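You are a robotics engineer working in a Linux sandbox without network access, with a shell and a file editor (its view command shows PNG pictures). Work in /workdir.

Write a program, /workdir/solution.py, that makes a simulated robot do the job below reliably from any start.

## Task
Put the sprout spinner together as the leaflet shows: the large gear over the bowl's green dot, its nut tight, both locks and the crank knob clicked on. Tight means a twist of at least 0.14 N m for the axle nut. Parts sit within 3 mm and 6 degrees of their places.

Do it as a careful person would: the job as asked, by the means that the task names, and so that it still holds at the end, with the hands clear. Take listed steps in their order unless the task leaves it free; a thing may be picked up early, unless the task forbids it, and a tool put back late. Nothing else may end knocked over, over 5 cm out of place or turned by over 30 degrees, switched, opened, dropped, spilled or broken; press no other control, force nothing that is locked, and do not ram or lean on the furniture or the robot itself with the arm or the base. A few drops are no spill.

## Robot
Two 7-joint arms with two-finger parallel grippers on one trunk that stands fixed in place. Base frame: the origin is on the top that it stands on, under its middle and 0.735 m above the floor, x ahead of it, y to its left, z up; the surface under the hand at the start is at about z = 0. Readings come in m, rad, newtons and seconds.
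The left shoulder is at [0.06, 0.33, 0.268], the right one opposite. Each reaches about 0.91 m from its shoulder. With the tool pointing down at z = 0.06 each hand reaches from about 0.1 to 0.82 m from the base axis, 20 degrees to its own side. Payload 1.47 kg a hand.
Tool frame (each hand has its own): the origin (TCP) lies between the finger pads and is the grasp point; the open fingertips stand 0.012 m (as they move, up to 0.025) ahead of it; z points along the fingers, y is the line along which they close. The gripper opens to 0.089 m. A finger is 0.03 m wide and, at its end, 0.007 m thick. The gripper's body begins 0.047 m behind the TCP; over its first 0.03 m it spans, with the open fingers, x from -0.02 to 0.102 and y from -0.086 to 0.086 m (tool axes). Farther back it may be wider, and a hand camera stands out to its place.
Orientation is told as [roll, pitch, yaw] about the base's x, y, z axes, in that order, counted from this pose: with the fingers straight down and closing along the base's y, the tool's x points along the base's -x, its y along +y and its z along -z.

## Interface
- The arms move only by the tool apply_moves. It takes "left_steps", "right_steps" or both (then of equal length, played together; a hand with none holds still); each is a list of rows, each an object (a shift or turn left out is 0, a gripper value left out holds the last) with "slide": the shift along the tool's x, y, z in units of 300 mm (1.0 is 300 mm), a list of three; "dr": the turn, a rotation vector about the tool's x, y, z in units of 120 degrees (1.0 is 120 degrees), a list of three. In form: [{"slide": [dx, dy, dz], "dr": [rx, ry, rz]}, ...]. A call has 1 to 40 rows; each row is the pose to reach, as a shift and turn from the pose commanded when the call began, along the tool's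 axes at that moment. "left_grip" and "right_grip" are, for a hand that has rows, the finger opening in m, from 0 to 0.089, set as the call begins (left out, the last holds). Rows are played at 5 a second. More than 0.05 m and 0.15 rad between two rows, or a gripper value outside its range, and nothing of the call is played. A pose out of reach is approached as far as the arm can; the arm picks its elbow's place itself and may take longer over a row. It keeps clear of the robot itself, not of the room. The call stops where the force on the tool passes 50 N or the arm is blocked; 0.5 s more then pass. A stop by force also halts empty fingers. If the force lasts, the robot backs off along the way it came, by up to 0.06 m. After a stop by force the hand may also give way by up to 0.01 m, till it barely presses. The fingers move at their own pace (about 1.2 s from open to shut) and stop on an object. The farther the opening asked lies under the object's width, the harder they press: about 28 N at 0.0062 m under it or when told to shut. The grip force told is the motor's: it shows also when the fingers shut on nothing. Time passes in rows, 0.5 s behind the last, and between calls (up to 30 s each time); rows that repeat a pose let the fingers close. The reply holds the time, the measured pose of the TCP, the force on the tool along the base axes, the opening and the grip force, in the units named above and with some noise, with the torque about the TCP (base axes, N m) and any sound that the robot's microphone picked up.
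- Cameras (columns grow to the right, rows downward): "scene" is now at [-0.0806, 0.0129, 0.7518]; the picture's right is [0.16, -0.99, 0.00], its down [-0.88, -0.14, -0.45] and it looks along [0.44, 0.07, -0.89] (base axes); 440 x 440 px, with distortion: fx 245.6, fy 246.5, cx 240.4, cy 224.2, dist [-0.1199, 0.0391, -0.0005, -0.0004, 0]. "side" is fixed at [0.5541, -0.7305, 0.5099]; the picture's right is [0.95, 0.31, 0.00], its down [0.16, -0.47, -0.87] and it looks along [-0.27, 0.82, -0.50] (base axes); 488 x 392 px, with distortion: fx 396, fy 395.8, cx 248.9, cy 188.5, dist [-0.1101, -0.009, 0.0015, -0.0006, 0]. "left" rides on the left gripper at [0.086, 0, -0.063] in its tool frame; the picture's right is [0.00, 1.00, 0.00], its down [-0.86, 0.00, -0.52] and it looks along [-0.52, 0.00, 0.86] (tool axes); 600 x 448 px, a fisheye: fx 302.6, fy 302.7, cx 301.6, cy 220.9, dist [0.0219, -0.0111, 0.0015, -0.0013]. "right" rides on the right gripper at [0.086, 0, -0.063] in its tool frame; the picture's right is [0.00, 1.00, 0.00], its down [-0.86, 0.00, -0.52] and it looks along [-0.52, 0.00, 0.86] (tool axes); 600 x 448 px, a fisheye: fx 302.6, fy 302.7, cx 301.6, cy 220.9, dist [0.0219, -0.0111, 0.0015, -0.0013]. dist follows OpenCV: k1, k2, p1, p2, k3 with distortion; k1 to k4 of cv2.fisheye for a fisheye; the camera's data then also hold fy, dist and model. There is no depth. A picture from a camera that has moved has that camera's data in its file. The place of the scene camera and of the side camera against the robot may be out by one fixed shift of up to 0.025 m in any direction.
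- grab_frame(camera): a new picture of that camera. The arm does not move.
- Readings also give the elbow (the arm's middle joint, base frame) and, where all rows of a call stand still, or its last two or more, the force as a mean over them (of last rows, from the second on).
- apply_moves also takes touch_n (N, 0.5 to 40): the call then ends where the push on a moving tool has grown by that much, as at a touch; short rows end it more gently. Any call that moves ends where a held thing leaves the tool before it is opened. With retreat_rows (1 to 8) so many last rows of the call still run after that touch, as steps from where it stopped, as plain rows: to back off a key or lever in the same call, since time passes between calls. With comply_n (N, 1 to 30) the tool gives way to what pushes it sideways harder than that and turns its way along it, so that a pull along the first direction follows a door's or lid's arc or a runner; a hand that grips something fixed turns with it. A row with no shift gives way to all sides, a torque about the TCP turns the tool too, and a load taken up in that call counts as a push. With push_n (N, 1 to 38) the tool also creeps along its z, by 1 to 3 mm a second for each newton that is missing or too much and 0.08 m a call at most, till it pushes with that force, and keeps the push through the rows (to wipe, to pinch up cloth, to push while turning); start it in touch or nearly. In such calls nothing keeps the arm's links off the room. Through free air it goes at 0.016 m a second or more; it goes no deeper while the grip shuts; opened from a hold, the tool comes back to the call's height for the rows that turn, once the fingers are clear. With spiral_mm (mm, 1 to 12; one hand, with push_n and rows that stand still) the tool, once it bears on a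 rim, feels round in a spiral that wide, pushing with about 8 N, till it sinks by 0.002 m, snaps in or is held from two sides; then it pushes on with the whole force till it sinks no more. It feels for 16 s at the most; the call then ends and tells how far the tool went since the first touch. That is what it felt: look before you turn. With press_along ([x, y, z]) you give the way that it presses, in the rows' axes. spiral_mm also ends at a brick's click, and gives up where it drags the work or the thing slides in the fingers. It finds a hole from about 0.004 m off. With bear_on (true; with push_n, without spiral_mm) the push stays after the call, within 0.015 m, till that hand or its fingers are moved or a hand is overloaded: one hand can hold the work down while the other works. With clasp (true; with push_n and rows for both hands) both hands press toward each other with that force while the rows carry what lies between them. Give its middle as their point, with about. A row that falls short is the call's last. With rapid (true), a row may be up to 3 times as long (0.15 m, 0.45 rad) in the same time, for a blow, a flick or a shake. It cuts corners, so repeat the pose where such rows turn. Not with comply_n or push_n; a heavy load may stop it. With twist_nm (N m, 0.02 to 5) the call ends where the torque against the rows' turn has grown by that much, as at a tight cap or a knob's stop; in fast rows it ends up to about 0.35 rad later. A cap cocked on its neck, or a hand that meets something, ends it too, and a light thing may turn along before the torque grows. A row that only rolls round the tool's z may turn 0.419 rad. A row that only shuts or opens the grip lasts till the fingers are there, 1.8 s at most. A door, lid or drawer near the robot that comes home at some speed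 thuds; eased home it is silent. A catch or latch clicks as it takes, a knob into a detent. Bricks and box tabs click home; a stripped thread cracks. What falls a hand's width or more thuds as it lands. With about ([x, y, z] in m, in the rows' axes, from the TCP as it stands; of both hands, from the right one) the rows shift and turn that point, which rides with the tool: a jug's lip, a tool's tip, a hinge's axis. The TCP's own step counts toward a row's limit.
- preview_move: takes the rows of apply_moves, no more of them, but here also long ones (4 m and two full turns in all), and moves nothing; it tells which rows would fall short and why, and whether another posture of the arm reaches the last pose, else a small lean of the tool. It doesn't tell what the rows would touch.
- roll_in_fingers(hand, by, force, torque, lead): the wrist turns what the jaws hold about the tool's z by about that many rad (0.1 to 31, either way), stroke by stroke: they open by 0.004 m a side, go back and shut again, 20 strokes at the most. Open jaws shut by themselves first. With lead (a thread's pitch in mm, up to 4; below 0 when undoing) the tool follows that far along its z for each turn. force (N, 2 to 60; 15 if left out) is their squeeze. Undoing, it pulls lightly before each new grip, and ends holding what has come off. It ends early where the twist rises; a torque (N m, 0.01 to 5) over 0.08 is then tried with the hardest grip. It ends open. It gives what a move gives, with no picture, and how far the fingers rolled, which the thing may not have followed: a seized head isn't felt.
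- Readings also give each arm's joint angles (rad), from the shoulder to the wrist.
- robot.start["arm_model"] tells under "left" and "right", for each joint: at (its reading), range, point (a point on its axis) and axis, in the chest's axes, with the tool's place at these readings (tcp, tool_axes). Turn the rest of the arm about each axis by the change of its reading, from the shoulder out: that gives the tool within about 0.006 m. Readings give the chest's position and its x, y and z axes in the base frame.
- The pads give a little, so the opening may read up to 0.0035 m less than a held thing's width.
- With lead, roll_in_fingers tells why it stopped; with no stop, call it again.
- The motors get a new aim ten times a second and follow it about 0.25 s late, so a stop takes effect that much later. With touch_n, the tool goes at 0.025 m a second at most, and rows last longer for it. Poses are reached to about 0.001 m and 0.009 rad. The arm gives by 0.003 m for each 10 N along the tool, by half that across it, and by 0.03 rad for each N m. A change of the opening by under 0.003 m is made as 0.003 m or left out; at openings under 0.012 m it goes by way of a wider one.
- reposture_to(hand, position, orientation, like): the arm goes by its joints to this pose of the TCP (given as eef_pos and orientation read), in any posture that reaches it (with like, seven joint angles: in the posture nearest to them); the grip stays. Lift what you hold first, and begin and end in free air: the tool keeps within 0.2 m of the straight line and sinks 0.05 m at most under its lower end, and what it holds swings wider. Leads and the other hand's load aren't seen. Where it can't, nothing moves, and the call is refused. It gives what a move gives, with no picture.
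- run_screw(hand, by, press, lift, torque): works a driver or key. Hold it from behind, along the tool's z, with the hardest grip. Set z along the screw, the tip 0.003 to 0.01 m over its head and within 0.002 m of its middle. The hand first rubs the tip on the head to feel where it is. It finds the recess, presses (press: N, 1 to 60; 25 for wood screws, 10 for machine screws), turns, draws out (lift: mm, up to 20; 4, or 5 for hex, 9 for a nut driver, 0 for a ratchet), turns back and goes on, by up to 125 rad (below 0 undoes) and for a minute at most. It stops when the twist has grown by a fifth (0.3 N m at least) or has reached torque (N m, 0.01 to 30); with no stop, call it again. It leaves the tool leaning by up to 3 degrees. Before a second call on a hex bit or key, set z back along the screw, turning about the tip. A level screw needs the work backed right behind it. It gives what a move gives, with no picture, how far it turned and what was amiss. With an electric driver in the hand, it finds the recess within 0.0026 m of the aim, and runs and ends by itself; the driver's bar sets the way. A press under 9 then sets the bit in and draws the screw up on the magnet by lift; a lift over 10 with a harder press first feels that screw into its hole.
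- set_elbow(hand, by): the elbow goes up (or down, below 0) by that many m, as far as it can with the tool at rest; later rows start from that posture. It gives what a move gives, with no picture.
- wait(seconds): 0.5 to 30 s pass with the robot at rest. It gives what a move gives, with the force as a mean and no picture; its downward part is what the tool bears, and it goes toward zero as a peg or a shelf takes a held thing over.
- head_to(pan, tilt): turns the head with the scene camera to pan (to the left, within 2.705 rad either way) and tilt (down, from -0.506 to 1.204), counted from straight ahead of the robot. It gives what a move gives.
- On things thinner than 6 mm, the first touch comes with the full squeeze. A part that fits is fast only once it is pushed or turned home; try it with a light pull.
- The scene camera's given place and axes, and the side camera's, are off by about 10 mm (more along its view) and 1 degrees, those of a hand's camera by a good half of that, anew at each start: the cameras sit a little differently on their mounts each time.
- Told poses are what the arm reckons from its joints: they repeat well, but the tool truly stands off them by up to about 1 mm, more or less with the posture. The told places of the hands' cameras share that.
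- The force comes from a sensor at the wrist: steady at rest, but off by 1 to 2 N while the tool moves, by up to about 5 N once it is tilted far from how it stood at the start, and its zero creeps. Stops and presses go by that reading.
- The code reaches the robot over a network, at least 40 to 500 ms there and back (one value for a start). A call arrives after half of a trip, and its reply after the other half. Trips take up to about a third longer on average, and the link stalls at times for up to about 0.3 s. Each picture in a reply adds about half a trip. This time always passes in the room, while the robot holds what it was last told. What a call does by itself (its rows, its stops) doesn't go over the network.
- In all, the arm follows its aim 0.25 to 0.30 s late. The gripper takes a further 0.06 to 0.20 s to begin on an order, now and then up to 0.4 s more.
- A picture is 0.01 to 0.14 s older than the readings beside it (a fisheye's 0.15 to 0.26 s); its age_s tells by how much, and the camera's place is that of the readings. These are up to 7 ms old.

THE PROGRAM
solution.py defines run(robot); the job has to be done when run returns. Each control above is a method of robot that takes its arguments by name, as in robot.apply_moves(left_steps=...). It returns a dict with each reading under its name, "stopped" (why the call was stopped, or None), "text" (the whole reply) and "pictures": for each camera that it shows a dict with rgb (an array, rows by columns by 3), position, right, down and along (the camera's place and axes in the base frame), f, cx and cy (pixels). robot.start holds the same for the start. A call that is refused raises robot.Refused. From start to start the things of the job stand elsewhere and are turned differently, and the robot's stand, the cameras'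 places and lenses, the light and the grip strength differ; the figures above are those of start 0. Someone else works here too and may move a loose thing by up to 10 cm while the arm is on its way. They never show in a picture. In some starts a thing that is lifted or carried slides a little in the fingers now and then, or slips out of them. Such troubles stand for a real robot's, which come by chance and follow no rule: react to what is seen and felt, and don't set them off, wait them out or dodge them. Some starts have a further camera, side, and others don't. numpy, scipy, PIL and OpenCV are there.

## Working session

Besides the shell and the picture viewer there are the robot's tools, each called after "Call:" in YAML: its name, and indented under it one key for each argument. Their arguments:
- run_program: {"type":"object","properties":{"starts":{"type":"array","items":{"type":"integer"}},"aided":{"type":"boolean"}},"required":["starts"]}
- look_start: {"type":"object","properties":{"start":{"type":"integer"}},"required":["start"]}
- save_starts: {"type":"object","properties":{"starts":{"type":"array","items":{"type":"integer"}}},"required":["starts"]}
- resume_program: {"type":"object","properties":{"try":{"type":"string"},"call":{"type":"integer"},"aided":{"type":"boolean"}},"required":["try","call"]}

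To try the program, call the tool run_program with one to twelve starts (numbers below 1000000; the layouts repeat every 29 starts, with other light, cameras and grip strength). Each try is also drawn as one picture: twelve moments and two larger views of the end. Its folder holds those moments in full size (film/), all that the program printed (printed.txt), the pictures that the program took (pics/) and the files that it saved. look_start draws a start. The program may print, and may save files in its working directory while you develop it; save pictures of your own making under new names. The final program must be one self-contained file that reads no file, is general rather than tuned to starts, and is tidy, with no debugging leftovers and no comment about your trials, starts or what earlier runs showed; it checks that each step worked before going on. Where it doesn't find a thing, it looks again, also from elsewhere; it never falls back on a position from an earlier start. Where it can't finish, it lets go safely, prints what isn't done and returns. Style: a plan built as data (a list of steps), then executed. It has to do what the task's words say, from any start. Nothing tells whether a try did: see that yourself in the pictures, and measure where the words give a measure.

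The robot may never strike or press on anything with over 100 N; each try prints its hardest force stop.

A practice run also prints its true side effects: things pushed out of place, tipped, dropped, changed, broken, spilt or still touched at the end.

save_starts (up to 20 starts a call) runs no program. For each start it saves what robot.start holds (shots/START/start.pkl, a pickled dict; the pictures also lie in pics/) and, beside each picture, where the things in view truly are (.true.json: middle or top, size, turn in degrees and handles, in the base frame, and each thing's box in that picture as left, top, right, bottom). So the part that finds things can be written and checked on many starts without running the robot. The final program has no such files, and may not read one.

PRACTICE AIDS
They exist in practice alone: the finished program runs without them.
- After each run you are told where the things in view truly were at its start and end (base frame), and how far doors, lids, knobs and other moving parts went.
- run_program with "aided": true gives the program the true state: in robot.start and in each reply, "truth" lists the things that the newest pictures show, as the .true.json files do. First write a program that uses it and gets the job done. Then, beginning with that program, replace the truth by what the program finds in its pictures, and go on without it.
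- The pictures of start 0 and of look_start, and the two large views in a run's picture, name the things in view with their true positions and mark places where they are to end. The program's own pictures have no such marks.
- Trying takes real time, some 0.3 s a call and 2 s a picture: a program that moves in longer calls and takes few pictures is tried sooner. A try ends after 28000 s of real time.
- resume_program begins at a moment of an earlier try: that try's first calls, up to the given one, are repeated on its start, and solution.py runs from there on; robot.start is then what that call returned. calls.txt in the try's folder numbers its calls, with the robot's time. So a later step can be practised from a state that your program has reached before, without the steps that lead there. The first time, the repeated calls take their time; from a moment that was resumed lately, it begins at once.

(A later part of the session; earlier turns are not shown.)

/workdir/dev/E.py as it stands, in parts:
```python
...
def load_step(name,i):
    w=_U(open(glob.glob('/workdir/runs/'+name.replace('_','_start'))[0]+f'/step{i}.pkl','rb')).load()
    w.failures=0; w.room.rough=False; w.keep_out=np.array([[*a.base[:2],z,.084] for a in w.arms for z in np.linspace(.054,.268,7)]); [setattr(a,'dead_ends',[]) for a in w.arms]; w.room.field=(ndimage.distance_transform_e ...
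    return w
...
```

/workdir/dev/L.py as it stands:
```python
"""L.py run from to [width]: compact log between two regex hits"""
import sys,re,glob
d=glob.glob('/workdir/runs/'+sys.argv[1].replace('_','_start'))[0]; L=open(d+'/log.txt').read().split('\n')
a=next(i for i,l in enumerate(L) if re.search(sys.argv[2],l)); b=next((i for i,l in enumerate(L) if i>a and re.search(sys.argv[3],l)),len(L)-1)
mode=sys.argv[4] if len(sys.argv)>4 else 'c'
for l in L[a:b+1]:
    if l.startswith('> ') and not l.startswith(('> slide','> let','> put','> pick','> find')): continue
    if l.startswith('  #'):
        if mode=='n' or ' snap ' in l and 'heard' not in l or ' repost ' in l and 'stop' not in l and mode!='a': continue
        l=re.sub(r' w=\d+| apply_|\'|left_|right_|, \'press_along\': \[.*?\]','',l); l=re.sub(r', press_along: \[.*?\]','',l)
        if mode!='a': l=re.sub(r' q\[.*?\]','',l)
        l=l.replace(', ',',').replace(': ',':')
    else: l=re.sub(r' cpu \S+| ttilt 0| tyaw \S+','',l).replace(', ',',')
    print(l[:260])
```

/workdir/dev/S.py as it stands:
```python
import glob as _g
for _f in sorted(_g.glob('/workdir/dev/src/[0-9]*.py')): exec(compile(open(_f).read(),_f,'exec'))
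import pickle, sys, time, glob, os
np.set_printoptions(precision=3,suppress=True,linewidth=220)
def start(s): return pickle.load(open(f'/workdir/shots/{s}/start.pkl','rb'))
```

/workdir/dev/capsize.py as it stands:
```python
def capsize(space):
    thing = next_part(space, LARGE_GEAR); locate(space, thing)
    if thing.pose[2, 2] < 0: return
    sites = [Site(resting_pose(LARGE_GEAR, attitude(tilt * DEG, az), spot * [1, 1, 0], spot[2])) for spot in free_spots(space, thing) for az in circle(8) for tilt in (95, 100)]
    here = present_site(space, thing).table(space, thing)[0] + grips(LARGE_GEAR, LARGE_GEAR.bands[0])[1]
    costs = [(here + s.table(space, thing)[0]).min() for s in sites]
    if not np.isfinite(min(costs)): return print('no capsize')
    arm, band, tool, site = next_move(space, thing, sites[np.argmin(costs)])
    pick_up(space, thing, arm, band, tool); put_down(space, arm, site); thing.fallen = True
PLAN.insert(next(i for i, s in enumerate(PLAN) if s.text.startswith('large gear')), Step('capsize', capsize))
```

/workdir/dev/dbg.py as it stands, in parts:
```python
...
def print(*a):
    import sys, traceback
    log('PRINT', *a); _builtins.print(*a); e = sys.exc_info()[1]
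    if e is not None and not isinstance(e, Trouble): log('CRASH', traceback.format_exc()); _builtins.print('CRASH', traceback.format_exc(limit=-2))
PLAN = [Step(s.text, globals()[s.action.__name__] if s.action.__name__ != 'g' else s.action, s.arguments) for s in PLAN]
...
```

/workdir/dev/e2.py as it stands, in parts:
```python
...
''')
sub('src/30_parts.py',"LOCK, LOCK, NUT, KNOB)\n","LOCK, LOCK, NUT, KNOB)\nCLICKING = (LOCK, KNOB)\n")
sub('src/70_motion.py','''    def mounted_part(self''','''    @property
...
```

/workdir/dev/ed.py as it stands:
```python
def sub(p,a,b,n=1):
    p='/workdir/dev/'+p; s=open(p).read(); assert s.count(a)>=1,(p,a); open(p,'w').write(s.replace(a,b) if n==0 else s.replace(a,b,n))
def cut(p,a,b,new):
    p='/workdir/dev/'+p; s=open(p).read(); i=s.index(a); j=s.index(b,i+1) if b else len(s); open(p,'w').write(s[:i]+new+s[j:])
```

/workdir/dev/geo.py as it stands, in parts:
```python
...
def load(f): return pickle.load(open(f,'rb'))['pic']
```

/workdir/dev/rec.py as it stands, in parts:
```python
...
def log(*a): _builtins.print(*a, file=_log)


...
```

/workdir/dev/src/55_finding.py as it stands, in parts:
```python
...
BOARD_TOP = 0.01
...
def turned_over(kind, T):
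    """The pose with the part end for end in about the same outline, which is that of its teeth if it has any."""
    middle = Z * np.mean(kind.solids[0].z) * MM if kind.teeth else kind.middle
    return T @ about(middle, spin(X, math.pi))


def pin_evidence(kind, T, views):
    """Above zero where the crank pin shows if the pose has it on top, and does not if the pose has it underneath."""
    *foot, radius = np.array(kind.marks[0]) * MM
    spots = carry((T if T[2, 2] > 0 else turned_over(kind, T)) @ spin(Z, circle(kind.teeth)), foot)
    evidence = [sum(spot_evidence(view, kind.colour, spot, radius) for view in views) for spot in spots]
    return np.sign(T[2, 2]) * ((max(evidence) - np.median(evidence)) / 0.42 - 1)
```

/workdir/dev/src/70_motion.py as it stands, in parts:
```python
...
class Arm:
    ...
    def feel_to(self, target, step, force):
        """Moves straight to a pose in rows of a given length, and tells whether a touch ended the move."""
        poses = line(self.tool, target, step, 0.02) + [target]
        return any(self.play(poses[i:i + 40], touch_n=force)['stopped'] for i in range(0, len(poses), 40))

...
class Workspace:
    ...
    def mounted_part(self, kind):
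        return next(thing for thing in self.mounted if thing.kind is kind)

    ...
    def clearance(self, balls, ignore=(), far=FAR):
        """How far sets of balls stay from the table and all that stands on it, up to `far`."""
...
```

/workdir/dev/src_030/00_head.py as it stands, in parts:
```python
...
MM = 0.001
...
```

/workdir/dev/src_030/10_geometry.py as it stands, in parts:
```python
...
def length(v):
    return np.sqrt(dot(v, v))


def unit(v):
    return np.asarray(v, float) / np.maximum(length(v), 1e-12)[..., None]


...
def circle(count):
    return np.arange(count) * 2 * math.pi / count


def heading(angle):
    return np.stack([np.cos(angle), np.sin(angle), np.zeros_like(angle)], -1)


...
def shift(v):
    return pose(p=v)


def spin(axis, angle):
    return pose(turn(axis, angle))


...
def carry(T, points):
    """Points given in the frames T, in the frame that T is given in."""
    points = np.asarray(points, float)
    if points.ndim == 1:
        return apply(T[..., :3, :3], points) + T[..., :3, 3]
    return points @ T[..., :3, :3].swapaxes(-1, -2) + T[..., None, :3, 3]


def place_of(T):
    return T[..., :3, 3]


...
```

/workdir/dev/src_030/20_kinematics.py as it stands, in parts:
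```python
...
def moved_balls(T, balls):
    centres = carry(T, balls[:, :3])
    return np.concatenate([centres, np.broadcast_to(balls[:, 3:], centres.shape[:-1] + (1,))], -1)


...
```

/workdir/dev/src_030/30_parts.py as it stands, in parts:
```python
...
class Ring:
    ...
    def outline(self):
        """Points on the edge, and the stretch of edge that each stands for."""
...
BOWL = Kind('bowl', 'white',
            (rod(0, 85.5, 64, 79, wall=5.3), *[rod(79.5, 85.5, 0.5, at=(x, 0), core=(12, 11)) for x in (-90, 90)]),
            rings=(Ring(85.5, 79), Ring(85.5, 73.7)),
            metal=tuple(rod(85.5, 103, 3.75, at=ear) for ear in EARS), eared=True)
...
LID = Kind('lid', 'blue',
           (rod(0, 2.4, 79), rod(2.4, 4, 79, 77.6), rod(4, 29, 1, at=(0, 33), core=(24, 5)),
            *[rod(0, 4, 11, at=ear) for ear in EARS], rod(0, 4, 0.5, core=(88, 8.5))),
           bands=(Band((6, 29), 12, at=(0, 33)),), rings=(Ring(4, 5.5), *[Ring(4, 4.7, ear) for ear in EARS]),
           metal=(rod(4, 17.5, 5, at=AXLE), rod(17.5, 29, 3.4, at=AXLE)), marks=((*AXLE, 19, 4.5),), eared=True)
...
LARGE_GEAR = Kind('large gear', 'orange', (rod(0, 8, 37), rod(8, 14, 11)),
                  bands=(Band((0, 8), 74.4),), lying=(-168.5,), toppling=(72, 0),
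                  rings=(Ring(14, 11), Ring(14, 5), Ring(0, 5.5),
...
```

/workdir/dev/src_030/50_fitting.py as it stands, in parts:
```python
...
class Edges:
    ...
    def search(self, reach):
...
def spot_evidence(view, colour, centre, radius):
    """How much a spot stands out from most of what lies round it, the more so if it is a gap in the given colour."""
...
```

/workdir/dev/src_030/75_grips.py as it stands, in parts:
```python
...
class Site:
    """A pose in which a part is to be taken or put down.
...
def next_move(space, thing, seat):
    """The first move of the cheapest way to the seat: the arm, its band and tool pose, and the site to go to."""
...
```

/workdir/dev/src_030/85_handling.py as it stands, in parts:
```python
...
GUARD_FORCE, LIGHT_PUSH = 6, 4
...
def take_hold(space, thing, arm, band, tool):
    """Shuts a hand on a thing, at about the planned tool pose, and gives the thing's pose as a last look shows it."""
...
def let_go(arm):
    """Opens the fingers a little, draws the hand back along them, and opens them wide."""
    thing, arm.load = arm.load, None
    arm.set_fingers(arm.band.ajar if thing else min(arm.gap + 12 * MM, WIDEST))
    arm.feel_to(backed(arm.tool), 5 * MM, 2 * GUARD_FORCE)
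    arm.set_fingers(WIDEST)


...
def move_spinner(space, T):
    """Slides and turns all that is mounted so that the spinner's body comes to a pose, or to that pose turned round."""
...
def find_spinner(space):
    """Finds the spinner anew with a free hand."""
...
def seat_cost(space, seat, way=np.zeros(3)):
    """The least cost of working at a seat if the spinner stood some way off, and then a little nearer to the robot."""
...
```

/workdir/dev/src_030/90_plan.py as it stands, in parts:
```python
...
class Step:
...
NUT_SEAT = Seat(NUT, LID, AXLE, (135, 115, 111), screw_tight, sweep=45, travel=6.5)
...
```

```bash
cd /workdir/dev; cat > e1.py <<'EOF'
from ed import *
sub('src/30_parts.py', "lying=(-168.5,)", "lying=(-168.5, 90)")
cut('src/55_finding.py', 'def pin_evidence', None, '''def pin_evidence(kind, T, views):
    """Above zero where the crank pin shows if the pose has it on top, and does not if the pose has it underneath.

    A gear that stands on its teeth needs no such test, since its hub is then part of its outline.
    """
    if abs(T[2, 2]) < 0.5:
        return 1
    *foot, radius = np.array(kind.marks[0]) * MM
    spots = carry((T if T[2, 2] > 0 else turned_over(kind, T)) @ spin(Z, circle(kind.teeth)), foot)
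    evidence = [sum(spot_evidence(view, kind.colour, spot, radius) for view in views) for spot in spots]
    return np.sign(T[2, 2]) * ((max(evidence) - np.median(evidence)) / 0.42 - 1)
''')
EOF
python e1.py; cat > worsen.py <<'EOF'
def worsen(space, seat):
    find_spinner(space); lid = space.mounted_part(LID)
    ways = np.linspace(0.02, 0.12, 6)[:, None, None] * heading(circle(12))
    bowls = moved_balls(shift(ways + (BOARD_TOP + MM) * Z) @ space.mounted_part(BOWL).pose, BOWL.skin)
    ways = ways[np.minimum.accumulate(space.clearance(bowls, space.mounted)) > 8 * MM]
    ways = ways[np.argsort(length(ways) + 1e-4 * ways[:, 0])]
    bad = [w for w in ways if w[0] < -0.01 and not np.isfinite(seat_cost(space, seat, w))]
    others = [w for w in ways if 0.035 < length(w) < 0.045]
    log('WORSEN', len(ways), len(bad), np.round(lid.middle, 3))
    for way in bad + others:
        try: arm, band, tool, site = next_move(space, lid, Site(shift(way) @ lid.pose))
        except Trouble: continue
        log('WORSEN way', np.round(way * 1000), 'bad' if any(way is w for w in bad) else 'other')
        take_hold(space, lid, arm, band, tool); start = arm.tool
        arm.feel_to(shift(way + 3 * MM * unit(way)) @ start, 2 * MM, 2 * GUARD_FORCE)
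        move_spinner(space, shift(place_of(arm.tool - start)) @ lid.pose); let_go(arm); find_spinner(space)
        return
PLAN.insert(next(i for i, s in enumerate(PLAN) if s.text.startswith('slide')), Step('worsen', worsen, (NUT_SEAT,)))
EOF
python build.py /workdir/dev/worsen.py /workdir/dev/capsize.py /workdir/dev/rec.py /workdir/dev/dbg.py
cat > t134.py <<'EOF'
from E import *
for n in (149, 150, 152, 153, 154, 155, 156, 157, 158, 160, 161):
    space = load_step(f'031_{n}', 8); seat = NUT_SEAT; lid = space.mounted_part(LID)
    ways = np.linspace(0.02, 0.12, 6)[:, None, None] * heading(circle(12))
    bowls = moved_balls(shift(ways + (BOARD_TOP + MM) * Z) @ space.mounted_part(BOWL).pose, BOWL.skin)
    ways = ways[np.minimum.accumulate(space.clearance(bowls, space.mounted)) > 8 * MM]
    ways = ways[np.argsort(length(ways) + 1e-4 * ways[:, 0])]
    bad = [w for w in ways if w[0] < -0.01 and not np.isfinite(seat_cost(space, seat, w))]
    print(n, np.round(lid.middle, 3), len(ways), [np.round(w[:2] * 1000).tolist() for w in bad][:4])
EOF
time python t134.py
```

```text
2669 lines
149 [ 0.294 -0.214  0.1  ] 57 [[-52.0, -30.0], [-80.0, 0.0], [-69.0, -40.0], [-40.0, -69.0]]
150 [ 0.34  -0.173  0.1  ] 57 [[-104.0, -60.0]]
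152 [ 0.344 -0.098  0.1  ] 58 []
153 [ 0.323 -0.215  0.1  ] 65 [[-100.0, 0.0], [-87.0, -50.0], [-120.0, 0.0], [-104.0, -60.0]]
154 [ 0.292 -0.227  0.1  ] 64 [[-60.0, 0.0], [-52.0, -30.0], [-30.0, -52.0], [-80.0, 0.0]]
155 [ 0.29  -0.086  0.1  ] 59 []
156 [0.351 0.073 0.1  ] 55 []
157 [0.29  0.312 0.1  ] 61 [[-20.0, 0.0], [-17.0, 10.0], [-40.0, 0.0], [-35.0, -20.0]]
158 [ 0.322 -0.108  0.1  ] 59 []
160 [ 0.285 -0.092  0.1  ] 60 []
161 [0.331 0.006 0.1  ] 60 []
real	0m13.982s
user	0m13.853s
sys	0m0.328s
```

```bash
cd /workdir; cat > dev/watch.sh <<'EOF'
while true; do echo "$(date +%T) used $(free -m | awk '/Mem/{print $3}') $(ps -eo rss,comm --sort=-rss | awk 'NR>1 && NR<15 && $1>50000 {printf "%d ", $1/1000}')"; sleep 10; done
EOF
nohup setsid bash dev/watch.sh > /tmp/watch.log 2>&1 & echo started
```

```text
started
```

Call:
run_program:
  starts: [149,150,153,154,157,155]
  aided: true

```text
start 149: the program ran to its end; ended at 1254 s after 476 calls; force stops 0; side effects: none; picture: runs/032_start149/film.png
truly, at the start (base frame, m): spinner bowl middle [0.294, -0.213, 0.052], turned -86.0 degrees; spinner basket middle [0.22, 0.033, 0.04], turned 180.0 degrees; drive disc middle [0.215, 0.229, 0.03], turned -75.0 degrees; spinner lid middle [0.421, -0.586, 0.024], turned -62.0 degrees; small gear middle [0.444, -0.011, 0.02], turned -109.0 degrees; large gear middle [0.143, -0.463, 0.016], turned -109.0 degrees; lid lock middle [0.368, 0.032, 0.02], turned 28.0 degrees; lid lock middle [0.21, -0.589, 0.02], turned -103.0 degrees; axle nut middle [0.461, -0.328, 0.013], turned -105.0 degrees; black crank knob middle [0.344, -0.412, 0.019], turned -135.0 degrees; spinner parts board middle [0.323, 0.074, 0.005], turned -88.0 degrees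; sprout spinner leaflet middle [0.622, -0.194, 0.133], turned -92.0 degrees; spinner parts board middle [0.324, -0.5, 0.005], turned -92.0 degrees
truly, at the end (base frame, m): spinner bowl middle [0.273, -0.222, 0.052], turned -89.0 degrees; spinner basket middle [0.273, -0.222, 0.04], turned 48.0 degrees; drive disc middle [0.273, -0.222, 0.087], turned -46.0 degrees; spinner lid middle [0.273, -0.223, 0.1], turned -89.0 degrees; small gear middle [0.273, -0.222, 0.1], turned 12.0 degrees; large gear middle [0.225, -0.224, 0.101], turned -70.0 degrees; lid lock middle [0.272, -0.13, 0.101], turned -11.0 degrees; lid lock middle [0.274, -0.314, 0.101], turned -22.0 degrees; axle nut middle [0.225, -0.223, 0.118], turned -96.0 degrees; black crank knob middle [0.234, -0.248, 0.12], turned -62.0 degrees; spinner parts board middle [0.323, 0.074, 0.005], turned -88.0 degrees; sprout spinner leaflet middle [0.622, -0.194, 0.133], turned -92.0 degrees
capsize: the large gear slipped out of the fingers
The spinner is put together.

start 150: the program ran to its end; ended at 1431 s after 706 calls; force stops 3, the hardest at 66 N; side effects: none; picture: runs/032_start150/film.png
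truly, at the start (base frame, m): spinner bowl middle [0.341, -0.171, 0.052], turned -86.0 degrees; spinner basket middle [0.451, 0.204, 0.04], turned -58.0 degrees; drive disc middle [0.201, 0.233, 0.033], turned -108.0 degrees; spinner lid middle [0.4, -0.5, 0.024], turned -90.0 degrees; small gear middle [0.442, 0.022, 0.02], turned -107.0 degrees; large gear middle [0.161, -0.433, 0.016], turned 152.0 degrees; lid lock middle [0.156, -0.006, 0.01], turned 154.0 degrees; lid lock middle [0.249, -0.699, 0.01], turned -16.0 degrees; axle nut middle [0.442, -0.321, 0.013], turned 69.0 degrees; black crank knob middle [0.318, -0.35, 0.01], turned 167.0 degrees; spinner parts board middle [0.338, 0.116, 0.005], turned -92.0 degrees; sprout spinner leaflet middle [0.617, -0.187, 0.133], turned -91.0 degrees
truly, at the end (base frame, m): spinner bowl middle [0.508, -0.413, 0.06], turned 122.0 degrees; spinner basket middle [0.507, -0.413, 0.048], turned 1.0 degrees; drive disc middle [0.514, -0.412, 0.095], turned 27.0 degrees; spinner lid middle [0.515, -0.413, 0.108], turned 122.0 degrees; small gear middle [0.516, -0.412, 0.107], turned -100.0 degrees; large gear middle [0.556, -0.387, 0.103], turned 36.0 degrees; lid lock middle [0.466, -0.335, 0.115], turned -3.0 degrees; lid lock middle [0.564, -0.49, 0.102], turned -106.0 degrees; axle nut middle [0.559, -0.387, 0.125], turned -76.0 degrees; black crank knob middle [0.318, -0.35, 0.01], turned 167.0 degrees; spinner parts board middle [0.341, -0.52, 0.005], turned -90.0 degrees; napkin middle [0.281, -0.794, 0.022], its own corners [[0.389, -0.796, 0.006], [0.291, -0.758, 0.001], [0.171, -0.768, 0.001], [0.26, -0.852, 0.001]], 16% lying open
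lid on, its axle over the green dot: the lid slipped out of the fingers
lid on, its axle over the green dot: the lid is no longer where it was
screw the nut tight: the nut does not screw down tight
screw the nut tight: the spinner is not in sight
screw the nut tight: the nut slipped out of the fingers
screw the nut tight: the nut is lost: it is not where it was seen
screw the nut tight: the nut is lost: it is not where it was seen
screw the nut tight: the nut is lost: it is not where it was seen
screw the nut tight: the nut is lost: it is not where it was seen
screw the nut tight: the nut is lost: it is not where it was seen
screw the nut tight: the nut is lost: it is not where it was seen
screw the nut tight: the nut is lost: it is not where it was seen
Not done: screw the nut tight; click the knob onto the crank pin; take the hands clear

start 153: the program ran to its end; ended at 977 s after 426 calls; force stops 0; side effects: none; picture: runs/032_start153/film.png
truly, at the start (base frame, m): spinner bowl middle [0.323, -0.214, 0.052], turned -74.0 degrees; spinner basket middle [0.264, 0.006, 0.04], turned 165.0 degrees; drive disc middle [0.387, 0.193, 0.033], turned -166.0 degrees; spinner lid middle [0.438, -0.591, 0.024], turned -35.0 degrees; small gear middle [0.271, 0.185, 0.02], turned 125.0 degrees; large gear middle [0.112, -0.468, 0.016], turned -78.0 degrees; lid lock middle [0.238, 0.264, 0.01], turned 135.0 degrees; lid lock middle [0.337, -0.43, 0.02], turned 89.0 degrees; axle nut middle [0.169, -0.534, 0.023], turned 155.0 degrees; black crank knob middle [0.286, -0.455, 0.019], turned -96.0 degrees; spinner parts board middle [0.323, 0.081, 0.005], turned -90.0 degrees; sprout spinner leaflet middle [0.614, -0.22, 0.133], turned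 -91.0 degrees
truly, at the end (base frame, m): spinner bowl middle [0.268, -0.262, 0.052], turned -77.0 degrees; spinner basket middle [0.268, -0.262, 0.04], turned -140.0 degrees; drive disc middle [0.268, -0.262, 0.087], turned 133.0 degrees; spinner lid middle [0.268, -0.262, 0.1], turned -77.0 degrees; small gear middle [0.268, -0.262, 0.1], turned 127.0 degrees; large gear middle [0.221, -0.273, 0.101], turned -84.0 degrees; lid lock middle [0.247, -0.172, 0.101], turned 133.0 degrees; lid lock middle [0.288, -0.352, 0.101], turned 99.0 degrees; axle nut middle [0.221, -0.273, 0.118], turned 159.0 degrees; black crank knob middle [0.223, -0.299, 0.12], turned -78.0 degrees; sprout spinner leaflet middle [0.614, -0.22, 0.133], turned -91.0 degrees; spinner parts board middle [0.323, 0.081, 0.005], turned -90.0 degrees
The spinner is put together.

start 154: the program ran to its end; ended at 1110 s after 462 calls; force stops 0; side effects: none; picture: runs/032_start154/film.png
truly, at the start (base frame, m): spinner bowl middle [0.293, -0.228, 0.052], turned -94.0 degrees; spinner basket middle [0.297, 0.004, 0.04], turned -55.0 degrees; drive disc middle [0.457, 0.2, 0.033], turned -167.0 degrees; spinner lid middle [0.4, -0.5, 0.024], turned -90.0 degrees; small gear middle [0.157, 0.028, 0.01], turned -23.0 degrees; large gear middle [0.177, -0.398, 0.018], turned -162.0 degrees; lid lock middle [0.222, 0.252, 0.01], turned -117.0 degrees; lid lock middle [0.32, -0.644, 0.02], turned -70.0 degrees; axle nut middle [0.162, -0.496, 0.013], turned -17.0 degrees; black crank knob middle [0.227, -0.632, 0.019], turned 109.0 degrees; spinner parts board middle [0.34, 0.1, 0.005], turned -90.0 degrees; napkin middle [0.282, -0.794, 0.022], its own corners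 [[0.389, -0.796, 0.006], [0.292, -0.758, 0.001], [0.171, -0.768, 0.001], [0.261, -0.852, 0.001]], 16% lying open; sprout spinner leaflet middle [0.623, -0.218, 0.133], turned -90.0 degrees; spinner parts board middle [0.34, -0.52, 0.005], turned -90.0 degrees
truly, at the end (base frame, m): spinner bowl middle [0.261, -0.208, 0.052], turned -95.0 degrees; spinner basket middle [0.261, -0.208, 0.04], turned -24.0 degrees; drive disc middle [0.261, -0.208, 0.087], turned 149.0 degrees; spinner lid middle [0.261, -0.208, 0.1], turned -95.0 degrees; small gear middle [0.261, -0.208, 0.1], turned -91.0 degrees; large gear middle [0.213, -0.204, 0.101], turned 150.0 degrees; lid lock middle [0.268, -0.116, 0.101], turned -116.0 degrees; lid lock middle [0.254, -0.3, 0.101], turned -16.0 degrees; axle nut middle [0.213, -0.204, 0.118], turned 114.0 degrees; black crank knob middle [0.19, -0.191, 0.12], turned -169.0 degrees
take the hands clear: the right hand finds no way from the spinner
take the hands clear: the right hand finds no way from the spinner
take the hands clear: the right hand finds no way from the spinner
take the hands clear: the right hand finds no way from the spinner
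take the hands clear: the right hand finds no way from the spinner
take the hands clear: the right hand finds no way from the spinner
take the hands clear: the right hand finds no way from the spinner
The spinner is put together.

start 157: the program ran to its end; ended at 991 s after 518 calls; force stops 0; side effects: none; picture: runs/032_start157/film.png
truly, at the start (base frame, m): spinner bowl middle [0.291, 0.311, 0.052], turned -90.0 degrees; spinner basket middle [0.186, 0.525, 0.04], turned -147.0 degrees; drive disc middle [0.437, 0.724, 0.033], turned 1.0 degrees; spinner lid middle [0.4, 0.0, 0.024], turned -90.0 degrees; small gear middle [0.181, 0.665, 0.02], turned 135.0 degrees; large gear middle [0.448, 0.154, 0.011], turned 4.0 degrees; lid lock middle [0.321, 0.552, 0.02], turned -31.0 degrees; lid lock middle [0.227, -0.165, 0.009], turned -179.0 degrees; axle nut middle [0.159, 0.09, 0.013], turned 7.0 degrees; black crank knob middle [0.355, -0.138, 0.019], turned 96.0 degrees; spinner parts board middle [0.34, -0.02, 0.005], turned -90.0 degrees; spinner parts board middle [0.31, 0.597, 0.005], turned -81.0 degrees; sprout spinner leaflet middle [0.618, 0.314, 0.133], turned -91.0 degrees
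truly, at the end (base frame, m): spinner bowl middle [0.257, 0.313, 0.052], turned -105.0 degrees; spinner basket middle [0.257, 0.313, 0.04], turned 140.0 degrees; drive disc middle [0.257, 0.313, 0.087], turned -88.0 degrees; spinner lid middle [0.258, 0.313, 0.1], turned -105.0 degrees; small gear middle [0.181, 0.665, 0.02], turned 135.0 degrees; large gear middle [0.448, 0.154, 0.011], turned 4.0 degrees; lid lock middle [0.234, 0.224, 0.101], turned -48.0 degrees; lid lock middle [0.281, 0.402, 0.101], turned 157.0 degrees; axle nut middle [0.159, 0.09, 0.013], turned 7.0 degrees; black crank knob middle [0.355, -0.138, 0.019], turned 96.0 degrees; sprout spinner leaflet middle [0.618, 0.314, 0.133], turned -91.0 degrees; napkin middle [0.281, -0.294, 0.022], its own corners [[0.389, -0.296, 0.006], [0.291, -0.258, 0.001], [0.171, -0.268, 0.001], [0.261, -0.352, 0.001]], 16% lying open; spinner parts board middle [0.31, 0.597, 0.005], turned -81.0 degrees; spinner parts board middle [0.34, -0.02, 0.005], turned -90.0 degrees
lid on, its axle over the green dot: the lid slipped out of the fingers
slide the spinner out if it stands too close for turning the nut: the spinner has not slid far enough
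slide the spinner out if it stands too close for turning the nut: the spinner has not slid far enough
slide the spinner out if it stands too close for turning the nut: the spinner has not slid far enough
slide the spinner out if it stands too close for turning the nut: the spinner has not slid far enough
slide the spinner out if it stands too close for turning the nut: the spinner has not slid far enough
slide the spinner out if it stands too close for turning the nut: the spinner has not slid far enough
slide the spinner out if it stands too close for turning the nut: the spinner has not slid far enough
slide the spinner out if it stands too close for turning the nut: the spinner has not slid far enough
slide the spinner out if it stands too close for turning the nut: the spinner has not slid far enough
slide the spinner out if it stands too close for turning the nut: the spinner has not slid far enough
Not done: slide the spinner out if it stands too close for turning the nut; small gear onto the shaft; capsize; large gear onto the axle; screw the nut tight; click the knob onto the crank pin; take the hands clear

start 155: the program ran to its end; ended at 955 s after 422 calls; force stops 0; side effects: none; picture: runs/032_start155/film.png
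truly, at the start (base frame, m): spinner bowl middle [0.293, -0.086, 0.052], turned -81.0 degrees; spinner basket middle [0.231, 0.174, 0.04], turned 10.0 degrees; drive disc middle [0.494, 0.206, 0.031], turned 22.0 degrees; spinner lid middle [0.403, -0.391, 0.024], turned -85.0 degrees; small gear middle [0.185, 0.346, 0.01], turned -20.0 degrees; large gear middle [0.158, -0.481, 0.017], turned 104.0 degrees; lid lock middle [0.277, 0.374, 0.01], turned 73.0 degrees; lid lock middle [0.222, -0.248, 0.01], turned -44.0 degrees; axle nut middle [0.158, -0.264, 0.013], turned -38.0 degrees; black crank knob middle [0.424, -0.188, 0.01], turned -134.0 degrees; spinner parts board middle [0.329, 0.2, 0.005], turned -88.0 degrees; sprout spinner leaflet middle [0.633, -0.145, 0.133], turned -90.0 degrees
truly, at the end (base frame, m): spinner bowl middle [0.249, -0.102, 0.052], turned -93.0 degrees; spinner basket middle [0.249, -0.102, 0.04], turned -66.0 degrees; drive disc middle [0.25, -0.103, 0.087], turned -16.0 degrees; spinner lid middle [0.25, -0.102, 0.1], turned -93.0 degrees; small gear middle [0.25, -0.103, 0.1], turned -68.0 degrees; large gear middle [0.202, -0.099, 0.101], turned 61.0 degrees; lid lock middle [0.254, -0.01, 0.101], turned 20.0 degrees; lid lock middle [0.244, -0.194, 0.101], turned -9.0 degrees; axle nut middle [0.202, -0.099, 0.118], turned -59.0 degrees; black crank knob middle [0.215, -0.076, 0.12], turned 32.0 degrees; sprout spinner leaflet middle [0.633, -0.145, 0.133], turned -90.0 degrees; spinner parts board middle [0.329, 0.2, 0.005], turned -88.0 degrees; spinner parts board middle [0.33, -0.44, 0.005], turned -91.0 degrees
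The spinner is put together.
```

```bash
cd /workdir; sort -k3 -n /tmp/watch.log | tail -3; python dev/L.py 032_150 "STEP 13" "photograph_table" c 2>/dev/null | head -120 | cut -c1-330
```

```text
nohup: failed to run command 'setsid': No such file or directory
=== STEP 13 screw the nut tight call 424 t=750
< best_nearby q 0.68 nut mid[440.8,-321.8,13.0] tilt 0.0 yaw -55.4 ERR[-1.2,-0.8,-0.0]
< best_nearby q 0.67 nut mid[440.9,-321.7,13.0] tilt 0.0 yaw -57.8 ERR[-1.1,-0.7,-0.0]
< locate nut mid[440.9,-321.7,13.0] tilt 0.0 yaw -57.8 ERR[-1.1,-0.7,-0.0]
< next_move right a-0 u0 d11.5 t0 SEAT
> pick_up nut right
  #435 t=771.1 {steps:1,grip:0.0368} p[430.0,-330.9,83.6] F[0.1,0.8,1.1] M[-0.15,0.04,-0.01] gap 36.5
  #438 t=775.6 {steps:12,touch_n:6} p[442.1,-321.1,44.2] F[0.0,1.2,1.1] M[-0.18,-0.01,0.01] gap 36.5
  #439 t=777.7 {steps:8,touch_n:6} p[441.9,-321.2,31.6] F[-0.2,0.9,1.1] M[-0.13,-0.04,0.01] gap 36.5
  #440 t=778.7 {steps:2} p[442.0,-321.1,31.8] F[0.0,0.8,1.2] M[-0.12,-0.02,0.0] gap 36.5
  #441 t=779.7 {steps:2} p[442.1,-322.0,32.0] F[0.0,1.0,1.0] M[-0.14,-0.01,0.0] gap 36.5
  #442 t=781.1 {steps:1,grip:0.0} p[442.1,-322.0,32.0] F[-0.2,1.1,1.0] M[-0.15,-0.04,0.0] gap 25.0
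  #443 t=783.9 {steps:11,touch_n:12} p[442.1,-322.0,82.0] F[0.1,1.1,0.9] M[-0.16,0.0,0.0] gap 25.0
< pick_up q 0.69 seen 1.00 nut mid[441.4,-321.8,62.9] tilt 0.3 yaw -57.9 ERR[-0.6,-0.8,49.9]
< check_hold q 0.23 seen 0.61 far 0.23 change [0.0,0.0,-0.0,0.0,0.0,-0.0] nut mid[217.7,-217.4,147.6] tilt 0.1 yaw 43.8 ERR[-0.3,-0.4,-0.4]
< check_spinner True q 0.61 seen 0.53 lid mid[264.8,-214.3,100.2] tilt 0.0 yaw -87.0 ERR[-1.2,-0.3,0.2]
> slide_on nut right
  #447 t=788.4 {steps:2} p[218.8,-216.4,166.8] F[0.1,1.1,1.1] M[-0.16,0.0,0.0] gap 25.0
  #448 t=789.9 {steps:5,touch_n:6} p[217.3,-216.6,151.3] F[0.0,0.8,1.0] M[-0.12,-0.02,0.0] gap 25.0
  #449 t=790.9 {steps:2} p[218.6,-216.9,151.2] F[-0.1,1.0,0.9] M[-0.14,-0.02,0.01] gap 25.0
  #450 t=791.9 {steps:2} p[218.5,-216.9,151.1] F[0.0,1.1,0.9] M[-0.16,-0.01,0.0] gap 25.0
  #451 t=794.7 {steps:11,touch_n:3} p[218.3,-216.8,142.6] F[0.0,1.1,1.0] M[-0.09,-0.05,0.03] gap 25.0
  #452 t=796.5 {steps:6,push_n:4.9} p[218.5,-216.8,142.6] F[-2.1,-0.3,6.6] M[-0.02,-0.03,0.01] gap 25.0
< slide_on True short -0.5 off [0.4,-0.0]
  #453 t=828.9 roll_i {hand:right,by:25,lead:1.0,torque:0.19} p[216.2,-215.8,142.2] F[-0.1,1.0,1.0] M[-0.16,-0.01,-0.01] gap 25.0 fingers rolled:2.653 strokes:7 stopped:the arm has no room for the strokes
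  #454 t=855.8 roll_i {hand:right,by:25,lead:1.0,torque:0.19} p[216.2,-215.8,142.2] F[-0.2,1.1,1.2] M[-0.19,-0.03,-0.01] gap 25.0 fingers rolled:0.035 strokes:5 stopped:the arm has no room for the strokes
  #455 t=880.6 roll_i {hand:right,by:25,lead:1.0,torque:0.19} p[216.2,-215.8,142.2] F[0.1,1.0,1.1] M[-0.18,0.02,-0.01] gap 25.0 fingers rolled:0.035 strokes:5 stopped:the arm has no room for the strokes
  #456 t=907.5 roll_i {hand:right,by:25,lead:1.0,torque:0.19} p[216.2,-215.8,142.2] F[-0.2,0.8,1.3] M[-0.15,-0.03,-0.01] gap 25.0 fingers rolled:0.035 strokes:5 stopped:the arm has no room for the strokes
  #457 t=910.7 roll_i {hand:right,by:-5.758,lead:-1.0} p[216.2,-215.8,142.1] F[-0.3,0.8,1.2] M[-0.14,-0.04,-0.01] gap 25.0 fingers rolled:0.0 strokes:3 stopped:the arm has no room for the strokes
PRINT screw the nut tight: the nut does not screw down tight
> let_go right
  #458 t=911.9 {steps:1,grip:0.037} p[216.2,-215.7,142.1] F[-0.2,1.0,1.2] M[-0.16,-0.03,-0.01] gap 37.1
  #459 t=912.7 {steps:14,touch_n:12} p[216.2,-215.7,142.1] F[-0.2,1.0,1.2] M[-0.15,-0.02,-0.01] gap 37.1 right hand out of reach,approached as far as the arm can:row 1 (row 1:the arm would meet the robots body; short by 0.005 m and 0.0 rad)
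  #460 t=914.3 {steps:1,grip:0.0888} p[216.2,-215.7,142.1] F[-0.1,1.0,1.2] M[-0.16,-0.01,0.0] gap 89.0
< travel TROUBLE the right arm has no free way
< best_nearby q 0.68 nut mid[217.1,-215.9,122.9] tilt 5.1 yaw 46.5 ERR[-0.9,0.1,-0.1]
< best_nearby q 0.67 nut mid[216.8,-216.3,122.3] tilt 1.3 yaw 42.1 ERR[-1.2,-0.3,-0.7]
< locate nut mid[216.8,-216.3,122.3] tilt 1.3 yaw 42.1 ERR[-1.2,-0.3,-0.7]
< next_move right a-0 u0 d11.5 t1 SEAT
> pick_up nut right
  #470 t=937.1 {steps:1,grip:0.0368} p[232.8,-216.1,193.1] F[-0.2,0.7,1.2] M[-0.09,-0.09,0.01] gap 36.5
  #473 t=943.3 {steps:12,touch_n:6} p[217.8,-216.5,153.1] F[-0.4,0.8,1.3] M[-0.12,-0.06,0.0] gap 36.5
  #474 t=945.3 {steps:7,touch_n:6} p[218.0,-216.7,141.8] F[-0.5,0.6,1.3] M[-0.07,-0.08,-0.01] gap 36.5
  #475 t=946.3 {steps:2} p[218.0,-216.6,141.1] F[-0.2,0.8,1.1] M[-0.12,-0.04,-0.01] gap 36.5
  #476 t=947.5 {steps:1,grip:0.0} p[218.0,-216.6,141.2] F[-0.2,0.9,1.3] M[-0.12,-0.05,0.0] gap 25.0
  #477 t=949.4 {steps:7,touch_n:12} p[218.0,-216.9,170.8] F[0.1,1.0,-9.1] M[-0.18,0.11,0.02] gap 25.3
< pick_up q 0.62 seen 1.00 nut mid[217.7,-217.3,151.9] tilt 1.1 yaw 42.1 ERR[-0.3,-1.3,28.9]
< check_hold q 0.12 seen 0.60 far 0.24 change [0.0,-0.0,0.0,0.0,-0.0,0.0] nut mid[217.3,-216.0,151.1] tilt 0.2 yaw 46.6 ERR[1.3,-2.0,-0.9] ttilt 19
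< check_spinner False q 0.06 seen 0.49 lid mid[266.4,-214.6,100.3] tilt 0.0 yaw -86.9 ERR[11.4,4.4,-15.7] ttilt 18
> find_spinner
   refine q 0.01 seen 0.71 lid mid[280.1,-227.3,100.1] tilt 0.0 yaw 167.4 ERR[-138.9,339.7,-196.9] ttilt 30
   refine q 0.01 seen 0.89 lid mid[250.4,-209.2,100.1] tilt 0.0 yaw 83.9 ERR[-168.6,357.8,-196.9] ttilt 30
   refine q 0.02 seen 0.74 lid mid[275.2,-230.7,100.1] tilt 0.0 yaw 159.8 ERR[-191.8,233.3,-194.9] ttilt 31
< find_spinner TROUBLE the spinner is not in sight
PRINT screw the nut tight: the spinner is not in sight
  #503 t=984.4 {steps:4,touch_n:12} p[465.7,-438.6,369.4] F[-0.1,0.9,-10.1] M[-0.17,-0.01,0.0] gap 24.3
> put_down right
< travel TROUBLE the right arm was stopped on its way: None
  #508 t=992.4 repost {hand:right} p[459.3,-430.4,156.4] F[0.2,0.5,1.3] M[-0.06,0.05,0.0] gap 0.0 stopped (right hand):the force on the tool passed its limit at 50 N (the readings are from after the stop); the commanded pose is now the measured one
< travel TROUBLE the nut slipped out of the fingers
< carry_to TROUBLE the nut slipped out of the fingers
< put_down TROUBLE the nut slipped out of the fingers
PRINT screw the nut tight: the nut slipped out of the fingers
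> let_go right
  #509 t=993.6 {steps:1,grip:0.012} p[458.4,-430.3,155.5] F[0.0,0.8,1.7] M[-0.12,0.01,0.0] gap 12.2
  #510 t=996.9 {steps:14,touch_n:12} p[455.3,-429.6,220.7] F[-0.2,0.9,1.3] M[-0.13,-0.02,-0.01] gap 12.2
  #511 t=998.7 {steps:1,grip:0.0888} p[455.3,-429.6,220.6] F[-0.1,0.8,1.2] M[-0.11,-0.01,-0.01] gap 89.0
< best_nearby q 0.29 nut mid[548.0,-499.9,12.3] tilt 90.0 yaw -14.2 ERR[44.0,-29.9,-120.7]
< best_nearby q 0.16 nut mid[549.9,-492.4,11.6] tilt 65.0 yaw 154.8 ERR[45.9,-22.4,-121.4]
< best_nearby q 0.09 nut mid[508.1,-621.1,12.5] tilt 77.8 yaw -178.5 ERR[4.1,-151.1,-120.5]
< best_nearby q 0.18 nut mid[476.4,-504.2,21.6] tilt 65.0 yaw 39.5 ERR[-27.6,-34.2,-111.4]
< best_nearby q 0.10 nut mid[491.7,-508.7,22.3] tilt 90.0 yaw -11.1 ERR[-12.3,-38.7,-110.7]
< best_nearby q 0.11 nut mid[491.5,-468.5,20.6] tilt 68.8 yaw 143.3 ERR[-28.5,-43.5,-119.4] ttilt 7
< locate TROUBLE the nut is lost: it is not where it was seen
PRINT screw the nut tight: the nut is lost: it is not where it was seen
```

View /workdir/runs/032_start150/film.png

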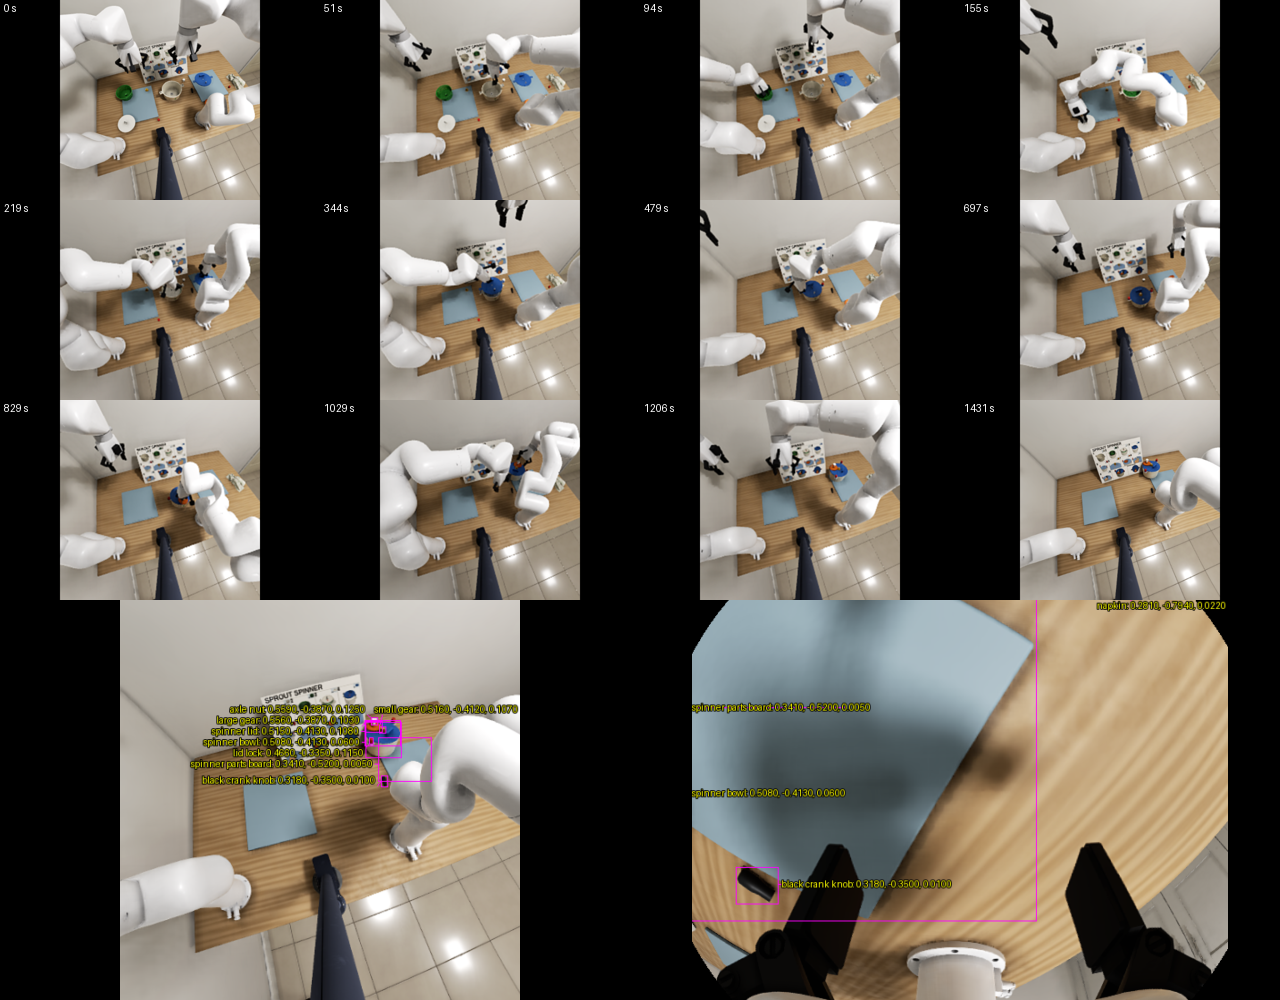

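```bash
cd /workdir; cat > dev/t135.py <<'EOF'
from S import *
import pickle, glob
def calls(path):
    f = open(path, 'rb')
    while True:
        try: yield pickle.load(f)
        except Exception: return
rows = []
for p in sorted(glob.glob('/workdir/runs/0[23]*/calls.pkl')):
    last = None
    for n, name, k, r in calls(p):
        if isinstance(r, str) or name == 'grab_frame': continue
        if name == 'roll_in_fingers' and last is not None:
            h = k['hand']; t = r['text']; base = np.array([0.06, 0.33 if h == 'left' else -0.33])
            pos = np.array(last[h + '_eef_pos']); rolled = float(re.search(r'fingers rolled: *([-\d.]+)', t)[1]); strokes = int(re.search(r'strokes: *(\d+)', t)[1])
            o = base * [1, -1]
            rows.append((length(pos[:2] - base), p.split('/')[3][:3] + p.split('start')[1].split('/')[0].rjust(4), h[0], np.round(pos[:2], 3).tolist(), f'other {length(pos[:2] - o):.2f} yaw {last[h + "_orientation"][2]:.2f}->{r[h + "_orientation"][2]:.2f} q7 {last[h + "_joint angles"][6]:.2f}->{r[h + "_joint angles"][6]:.2f} q4 {last[h + "_joint angles"][3]:.2f}', rolled, strokes, f'{r["time"] - last["time"]:.0f}s', re.search(r'stopped: *(.*)', t)[1][:30] if 'stopped:' in t else ''))
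        last = r
rows.sort(key=lambda r: r[0])
for r in rows[:44]: print(f'{r[0]:.3f}', *r[1:])
print('...', len(rows))
for r in rows[44:]:
    if r[5] / max(r[6], 1) < 1.3 and r[5] > 12 or 'room' in r[-1]: print(f'{r[0]:.3f}', *r[1:])
EOF
cd dev; python t135.py
```

```text
0.170 032 153 r [0.22, -0.274] other 0.63 yaw 1.47->0.94 q7 1.55->2.02 q4 3.07 16.232 6 62s 
0.171 032 153 r [0.221, -0.275] other 0.63 yaw -1.84->1.47 q7 -0.97->1.55 q4 3.09 18.675 7 66s 
0.171 032 153 r [0.222, -0.274] other 0.62 yaw 0.94->2.33 q7 2.02->0.92 q4 3.07 2.426 3 25s the twist at the wrist rose to
0.174 026  25 l [0.234, 0.344] other 0.70 yaw -0.55->1.33 q7 -3.06->-1.55 q4 3.03 1.902 3 24s the twist at the wrist rose to
0.175 026  25 l [0.234, 0.343] other 0.69 yaw -2.80->-0.54 q7 0.27->-3.06 q4 3.08 19.722 7 65s 
0.176 026  25 l [0.236, 0.344] other 0.70 yaw -0.54->-0.55 q7 -3.06->-3.06 q4 3.02 15.708 6 62s 
0.181 022  12 l [0.24, 0.317] other 0.67 yaw -0.79->1.83 q7 -3.06->-0.99 q4 3.00 3.403 4 34s the twist at the wrist rose to
0.181 026  41 l [0.24, 0.317] other 0.67 yaw -0.78->2.83 q7 -3.07->-0.20 q4 3.00 3.421 4 35s the twist at the wrist rose to
0.181 026  41 l [0.241, 0.316] other 0.67 yaw -0.79->-0.78 q7 -3.06->-3.07 q4 2.99 15.708 6 62s 
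0.182 022  12 l [0.242, 0.313] other 0.67 yaw 1.85->-0.78 q7 -1.19->-3.06 q4 3.07 18.326 7 64s 
0.183 022  12 l [0.242, 0.316] other 0.67 yaw -0.78->-0.79 q7 -3.06->-3.06 q4 3.00 15.708 6 63s 
0.183 027  70 l [0.243, 0.314] other 0.67 yaw -0.81->2.35 q7 -3.06->-0.57 q4 2.98 3.892 4 35s the twist at the wrist rose to
0.184 029 128 l [0.243, 0.311] other 0.67 yaw -0.79->-0.80 q7 -3.06->-3.06 q4 2.99 15.708 6 61s 
0.184 026  41 l [0.243, 0.311] other 0.67 yaw 1.84->-0.79 q7 -1.19->-3.06 q4 3.06 18.326 7 64s 
0.184 027  70 l [0.243, 0.311] other 0.67 yaw 1.32->-0.80 q7 -1.70->-3.06 q4 3.06 17.802 7 65s 
0.184 027  70 l [0.243, 0.312] other 0.67 yaw -0.80->-0.81 q7 -3.06->-3.06 q4 2.98 15.708 6 62s 
0.184 029 128 l [0.243, 0.312] other 0.67 yaw -0.80->1.86 q7 -3.06->-0.93 q4 2.99 3.211 4 34s the twist at the wrist rose to
0.184 029 128 l [0.243, 0.31] other 0.67 yaw 1.84->-0.79 q7 -1.17->-3.06 q4 3.06 18.326 7 64s 
0.185 024  23 r [0.192, -0.201] other 0.55 yaw 1.32->1.13 q7 2.02->2.21 q4 3.03 15.882 6 61s 
0.185 024  23 r [0.192, -0.2] other 0.55 yaw -1.28->1.32 q7 -1.08->2.02 q4 3.06 19.373 7 64s 
0.185 024  23 r [0.192, -0.2] other 0.55 yaw 1.13->2.88 q7 2.21->0.78 q4 3.02 1.99 3 25s the twist at the wrist rose to
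0.193 032 150 r [0.216, -0.216] other 0.57 yaw 0.05->0.05 q7 3.08->3.08 q4 2.99 0.035 5 27s the arm has no room for the st
0.193 032 150 r [0.216, -0.216] other 0.57 yaw 0.05->0.05 q7 3.08->3.08 q4 2.99 0.035 5 25s the arm has no room for the st
0.193 032 150 r [0.216, -0.216] other 0.57 yaw 0.05->0.05 q7 3.08->3.08 q4 2.99 0.035 5 27s the arm has no room for the st
0.193 032 150 r [0.216, -0.216] other 0.57 yaw 0.05->0.05 q7 3.08->3.08 q4 2.99 0.0 3 3s the arm has no room for the st
0.195 032 150 r [0.218, -0.217] other 0.57 yaw 2.67->0.05 q7 1.09->3.08 q4 3.04 2.653 7 32s the arm has no room for the st
0.198 032 154 r [0.213, -0.205] other 0.56 yaw 0.10->0.09 q7 3.06->3.06 q4 2.97 15.708 6 62s 
0.198 032 154 r [0.214, -0.205] other 0.56 yaw 2.03->0.10 q7 1.81->3.06 q4 3.03 17.628 7 63s 
0.198 032 154 r [0.213, -0.204] other 0.56 yaw 0.09->3.10 q7 3.06->0.56 q4 2.96 4.084 4 35s the twist at the wrist rose to
0.210 027  54 l [0.266, 0.293] other 0.66 yaw -0.87->1.99 q7 -3.06->-0.75 q4 2.92 4.171 4 35s the twist at the wrist rose to
0.211 027  54 l [0.268, 0.291] other 0.65 yaw -0.86->-0.87 q7 -3.06->-3.06 q4 2.92 15.708 6 62s 
0.212 027  54 l [0.268, 0.29] other 0.65 yaw 1.06->-0.86 q7 -1.87->-3.06 q4 2.99 17.628 7 64s 
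0.216 024  14 r [0.231, -0.198] other 0.55 yaw 2.50->0.05 q7 1.26->3.06 q4 2.97 18.151 7 65s 
0.217 024  14 r [0.23, -0.196] other 0.55 yaw 0.22->2.50 q7 2.95->1.03 q4 2.94 3.578 4 35s the twist at the wrist rose to
0.217 029 130 r [0.234, -0.201] other 0.56 yaw 2.29->0.18 q7 1.47->2.98 q4 2.98 17.802 7 63s 
0.217 024  14 r [0.23, -0.196] other 0.55 yaw 0.05->0.22 q7 3.06->2.95 q4 2.92 15.533 6 63s 
0.217 029 130 r [0.234, -0.2] other 0.56 yaw 0.17->-2.98 q7 2.98->0.35 q4 2.94 4.049 4 34s the twist at the wrist rose to
0.218 029 130 r [0.235, -0.201] other 0.56 yaw 0.18->0.17 q7 2.98->2.98 q4 2.94 15.708 6 62s 
0.218 028 120 r [0.245, -0.215] other 0.58 yaw 0.05->0.04 q7 2.98->3.03 q4 2.93 15.708 6 62s 
0.218 026  33 r [0.246, -0.216] other 0.58 yaw -1.26->0.13 q7 -1.32->2.92 q4 2.98 20.595 7 66s 
0.218 026  33 r [0.245, -0.214] other 0.57 yaw 0.12->1.77 q7 2.96->1.57 q4 2.94 1.1 3 24s the twist at the wrist rose to
0.218 028 120 r [0.246, -0.216] other 0.58 yaw -0.98->0.05 q7 -1.59->2.98 q4 2.98 20.944 7 67s 
0.218 028 120 r [0.245, -0.215] other 0.58 yaw 0.04->-2.98 q7 3.03->0.28 q4 2.93 0.716 2 23s the twist at the wrist rose to
0.218 026  33 r [0.245, -0.215] other 0.58 yaw 0.13->0.12 q7 2.92->2.96 q4 2.93 15.708 6 62s 
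... 227
```

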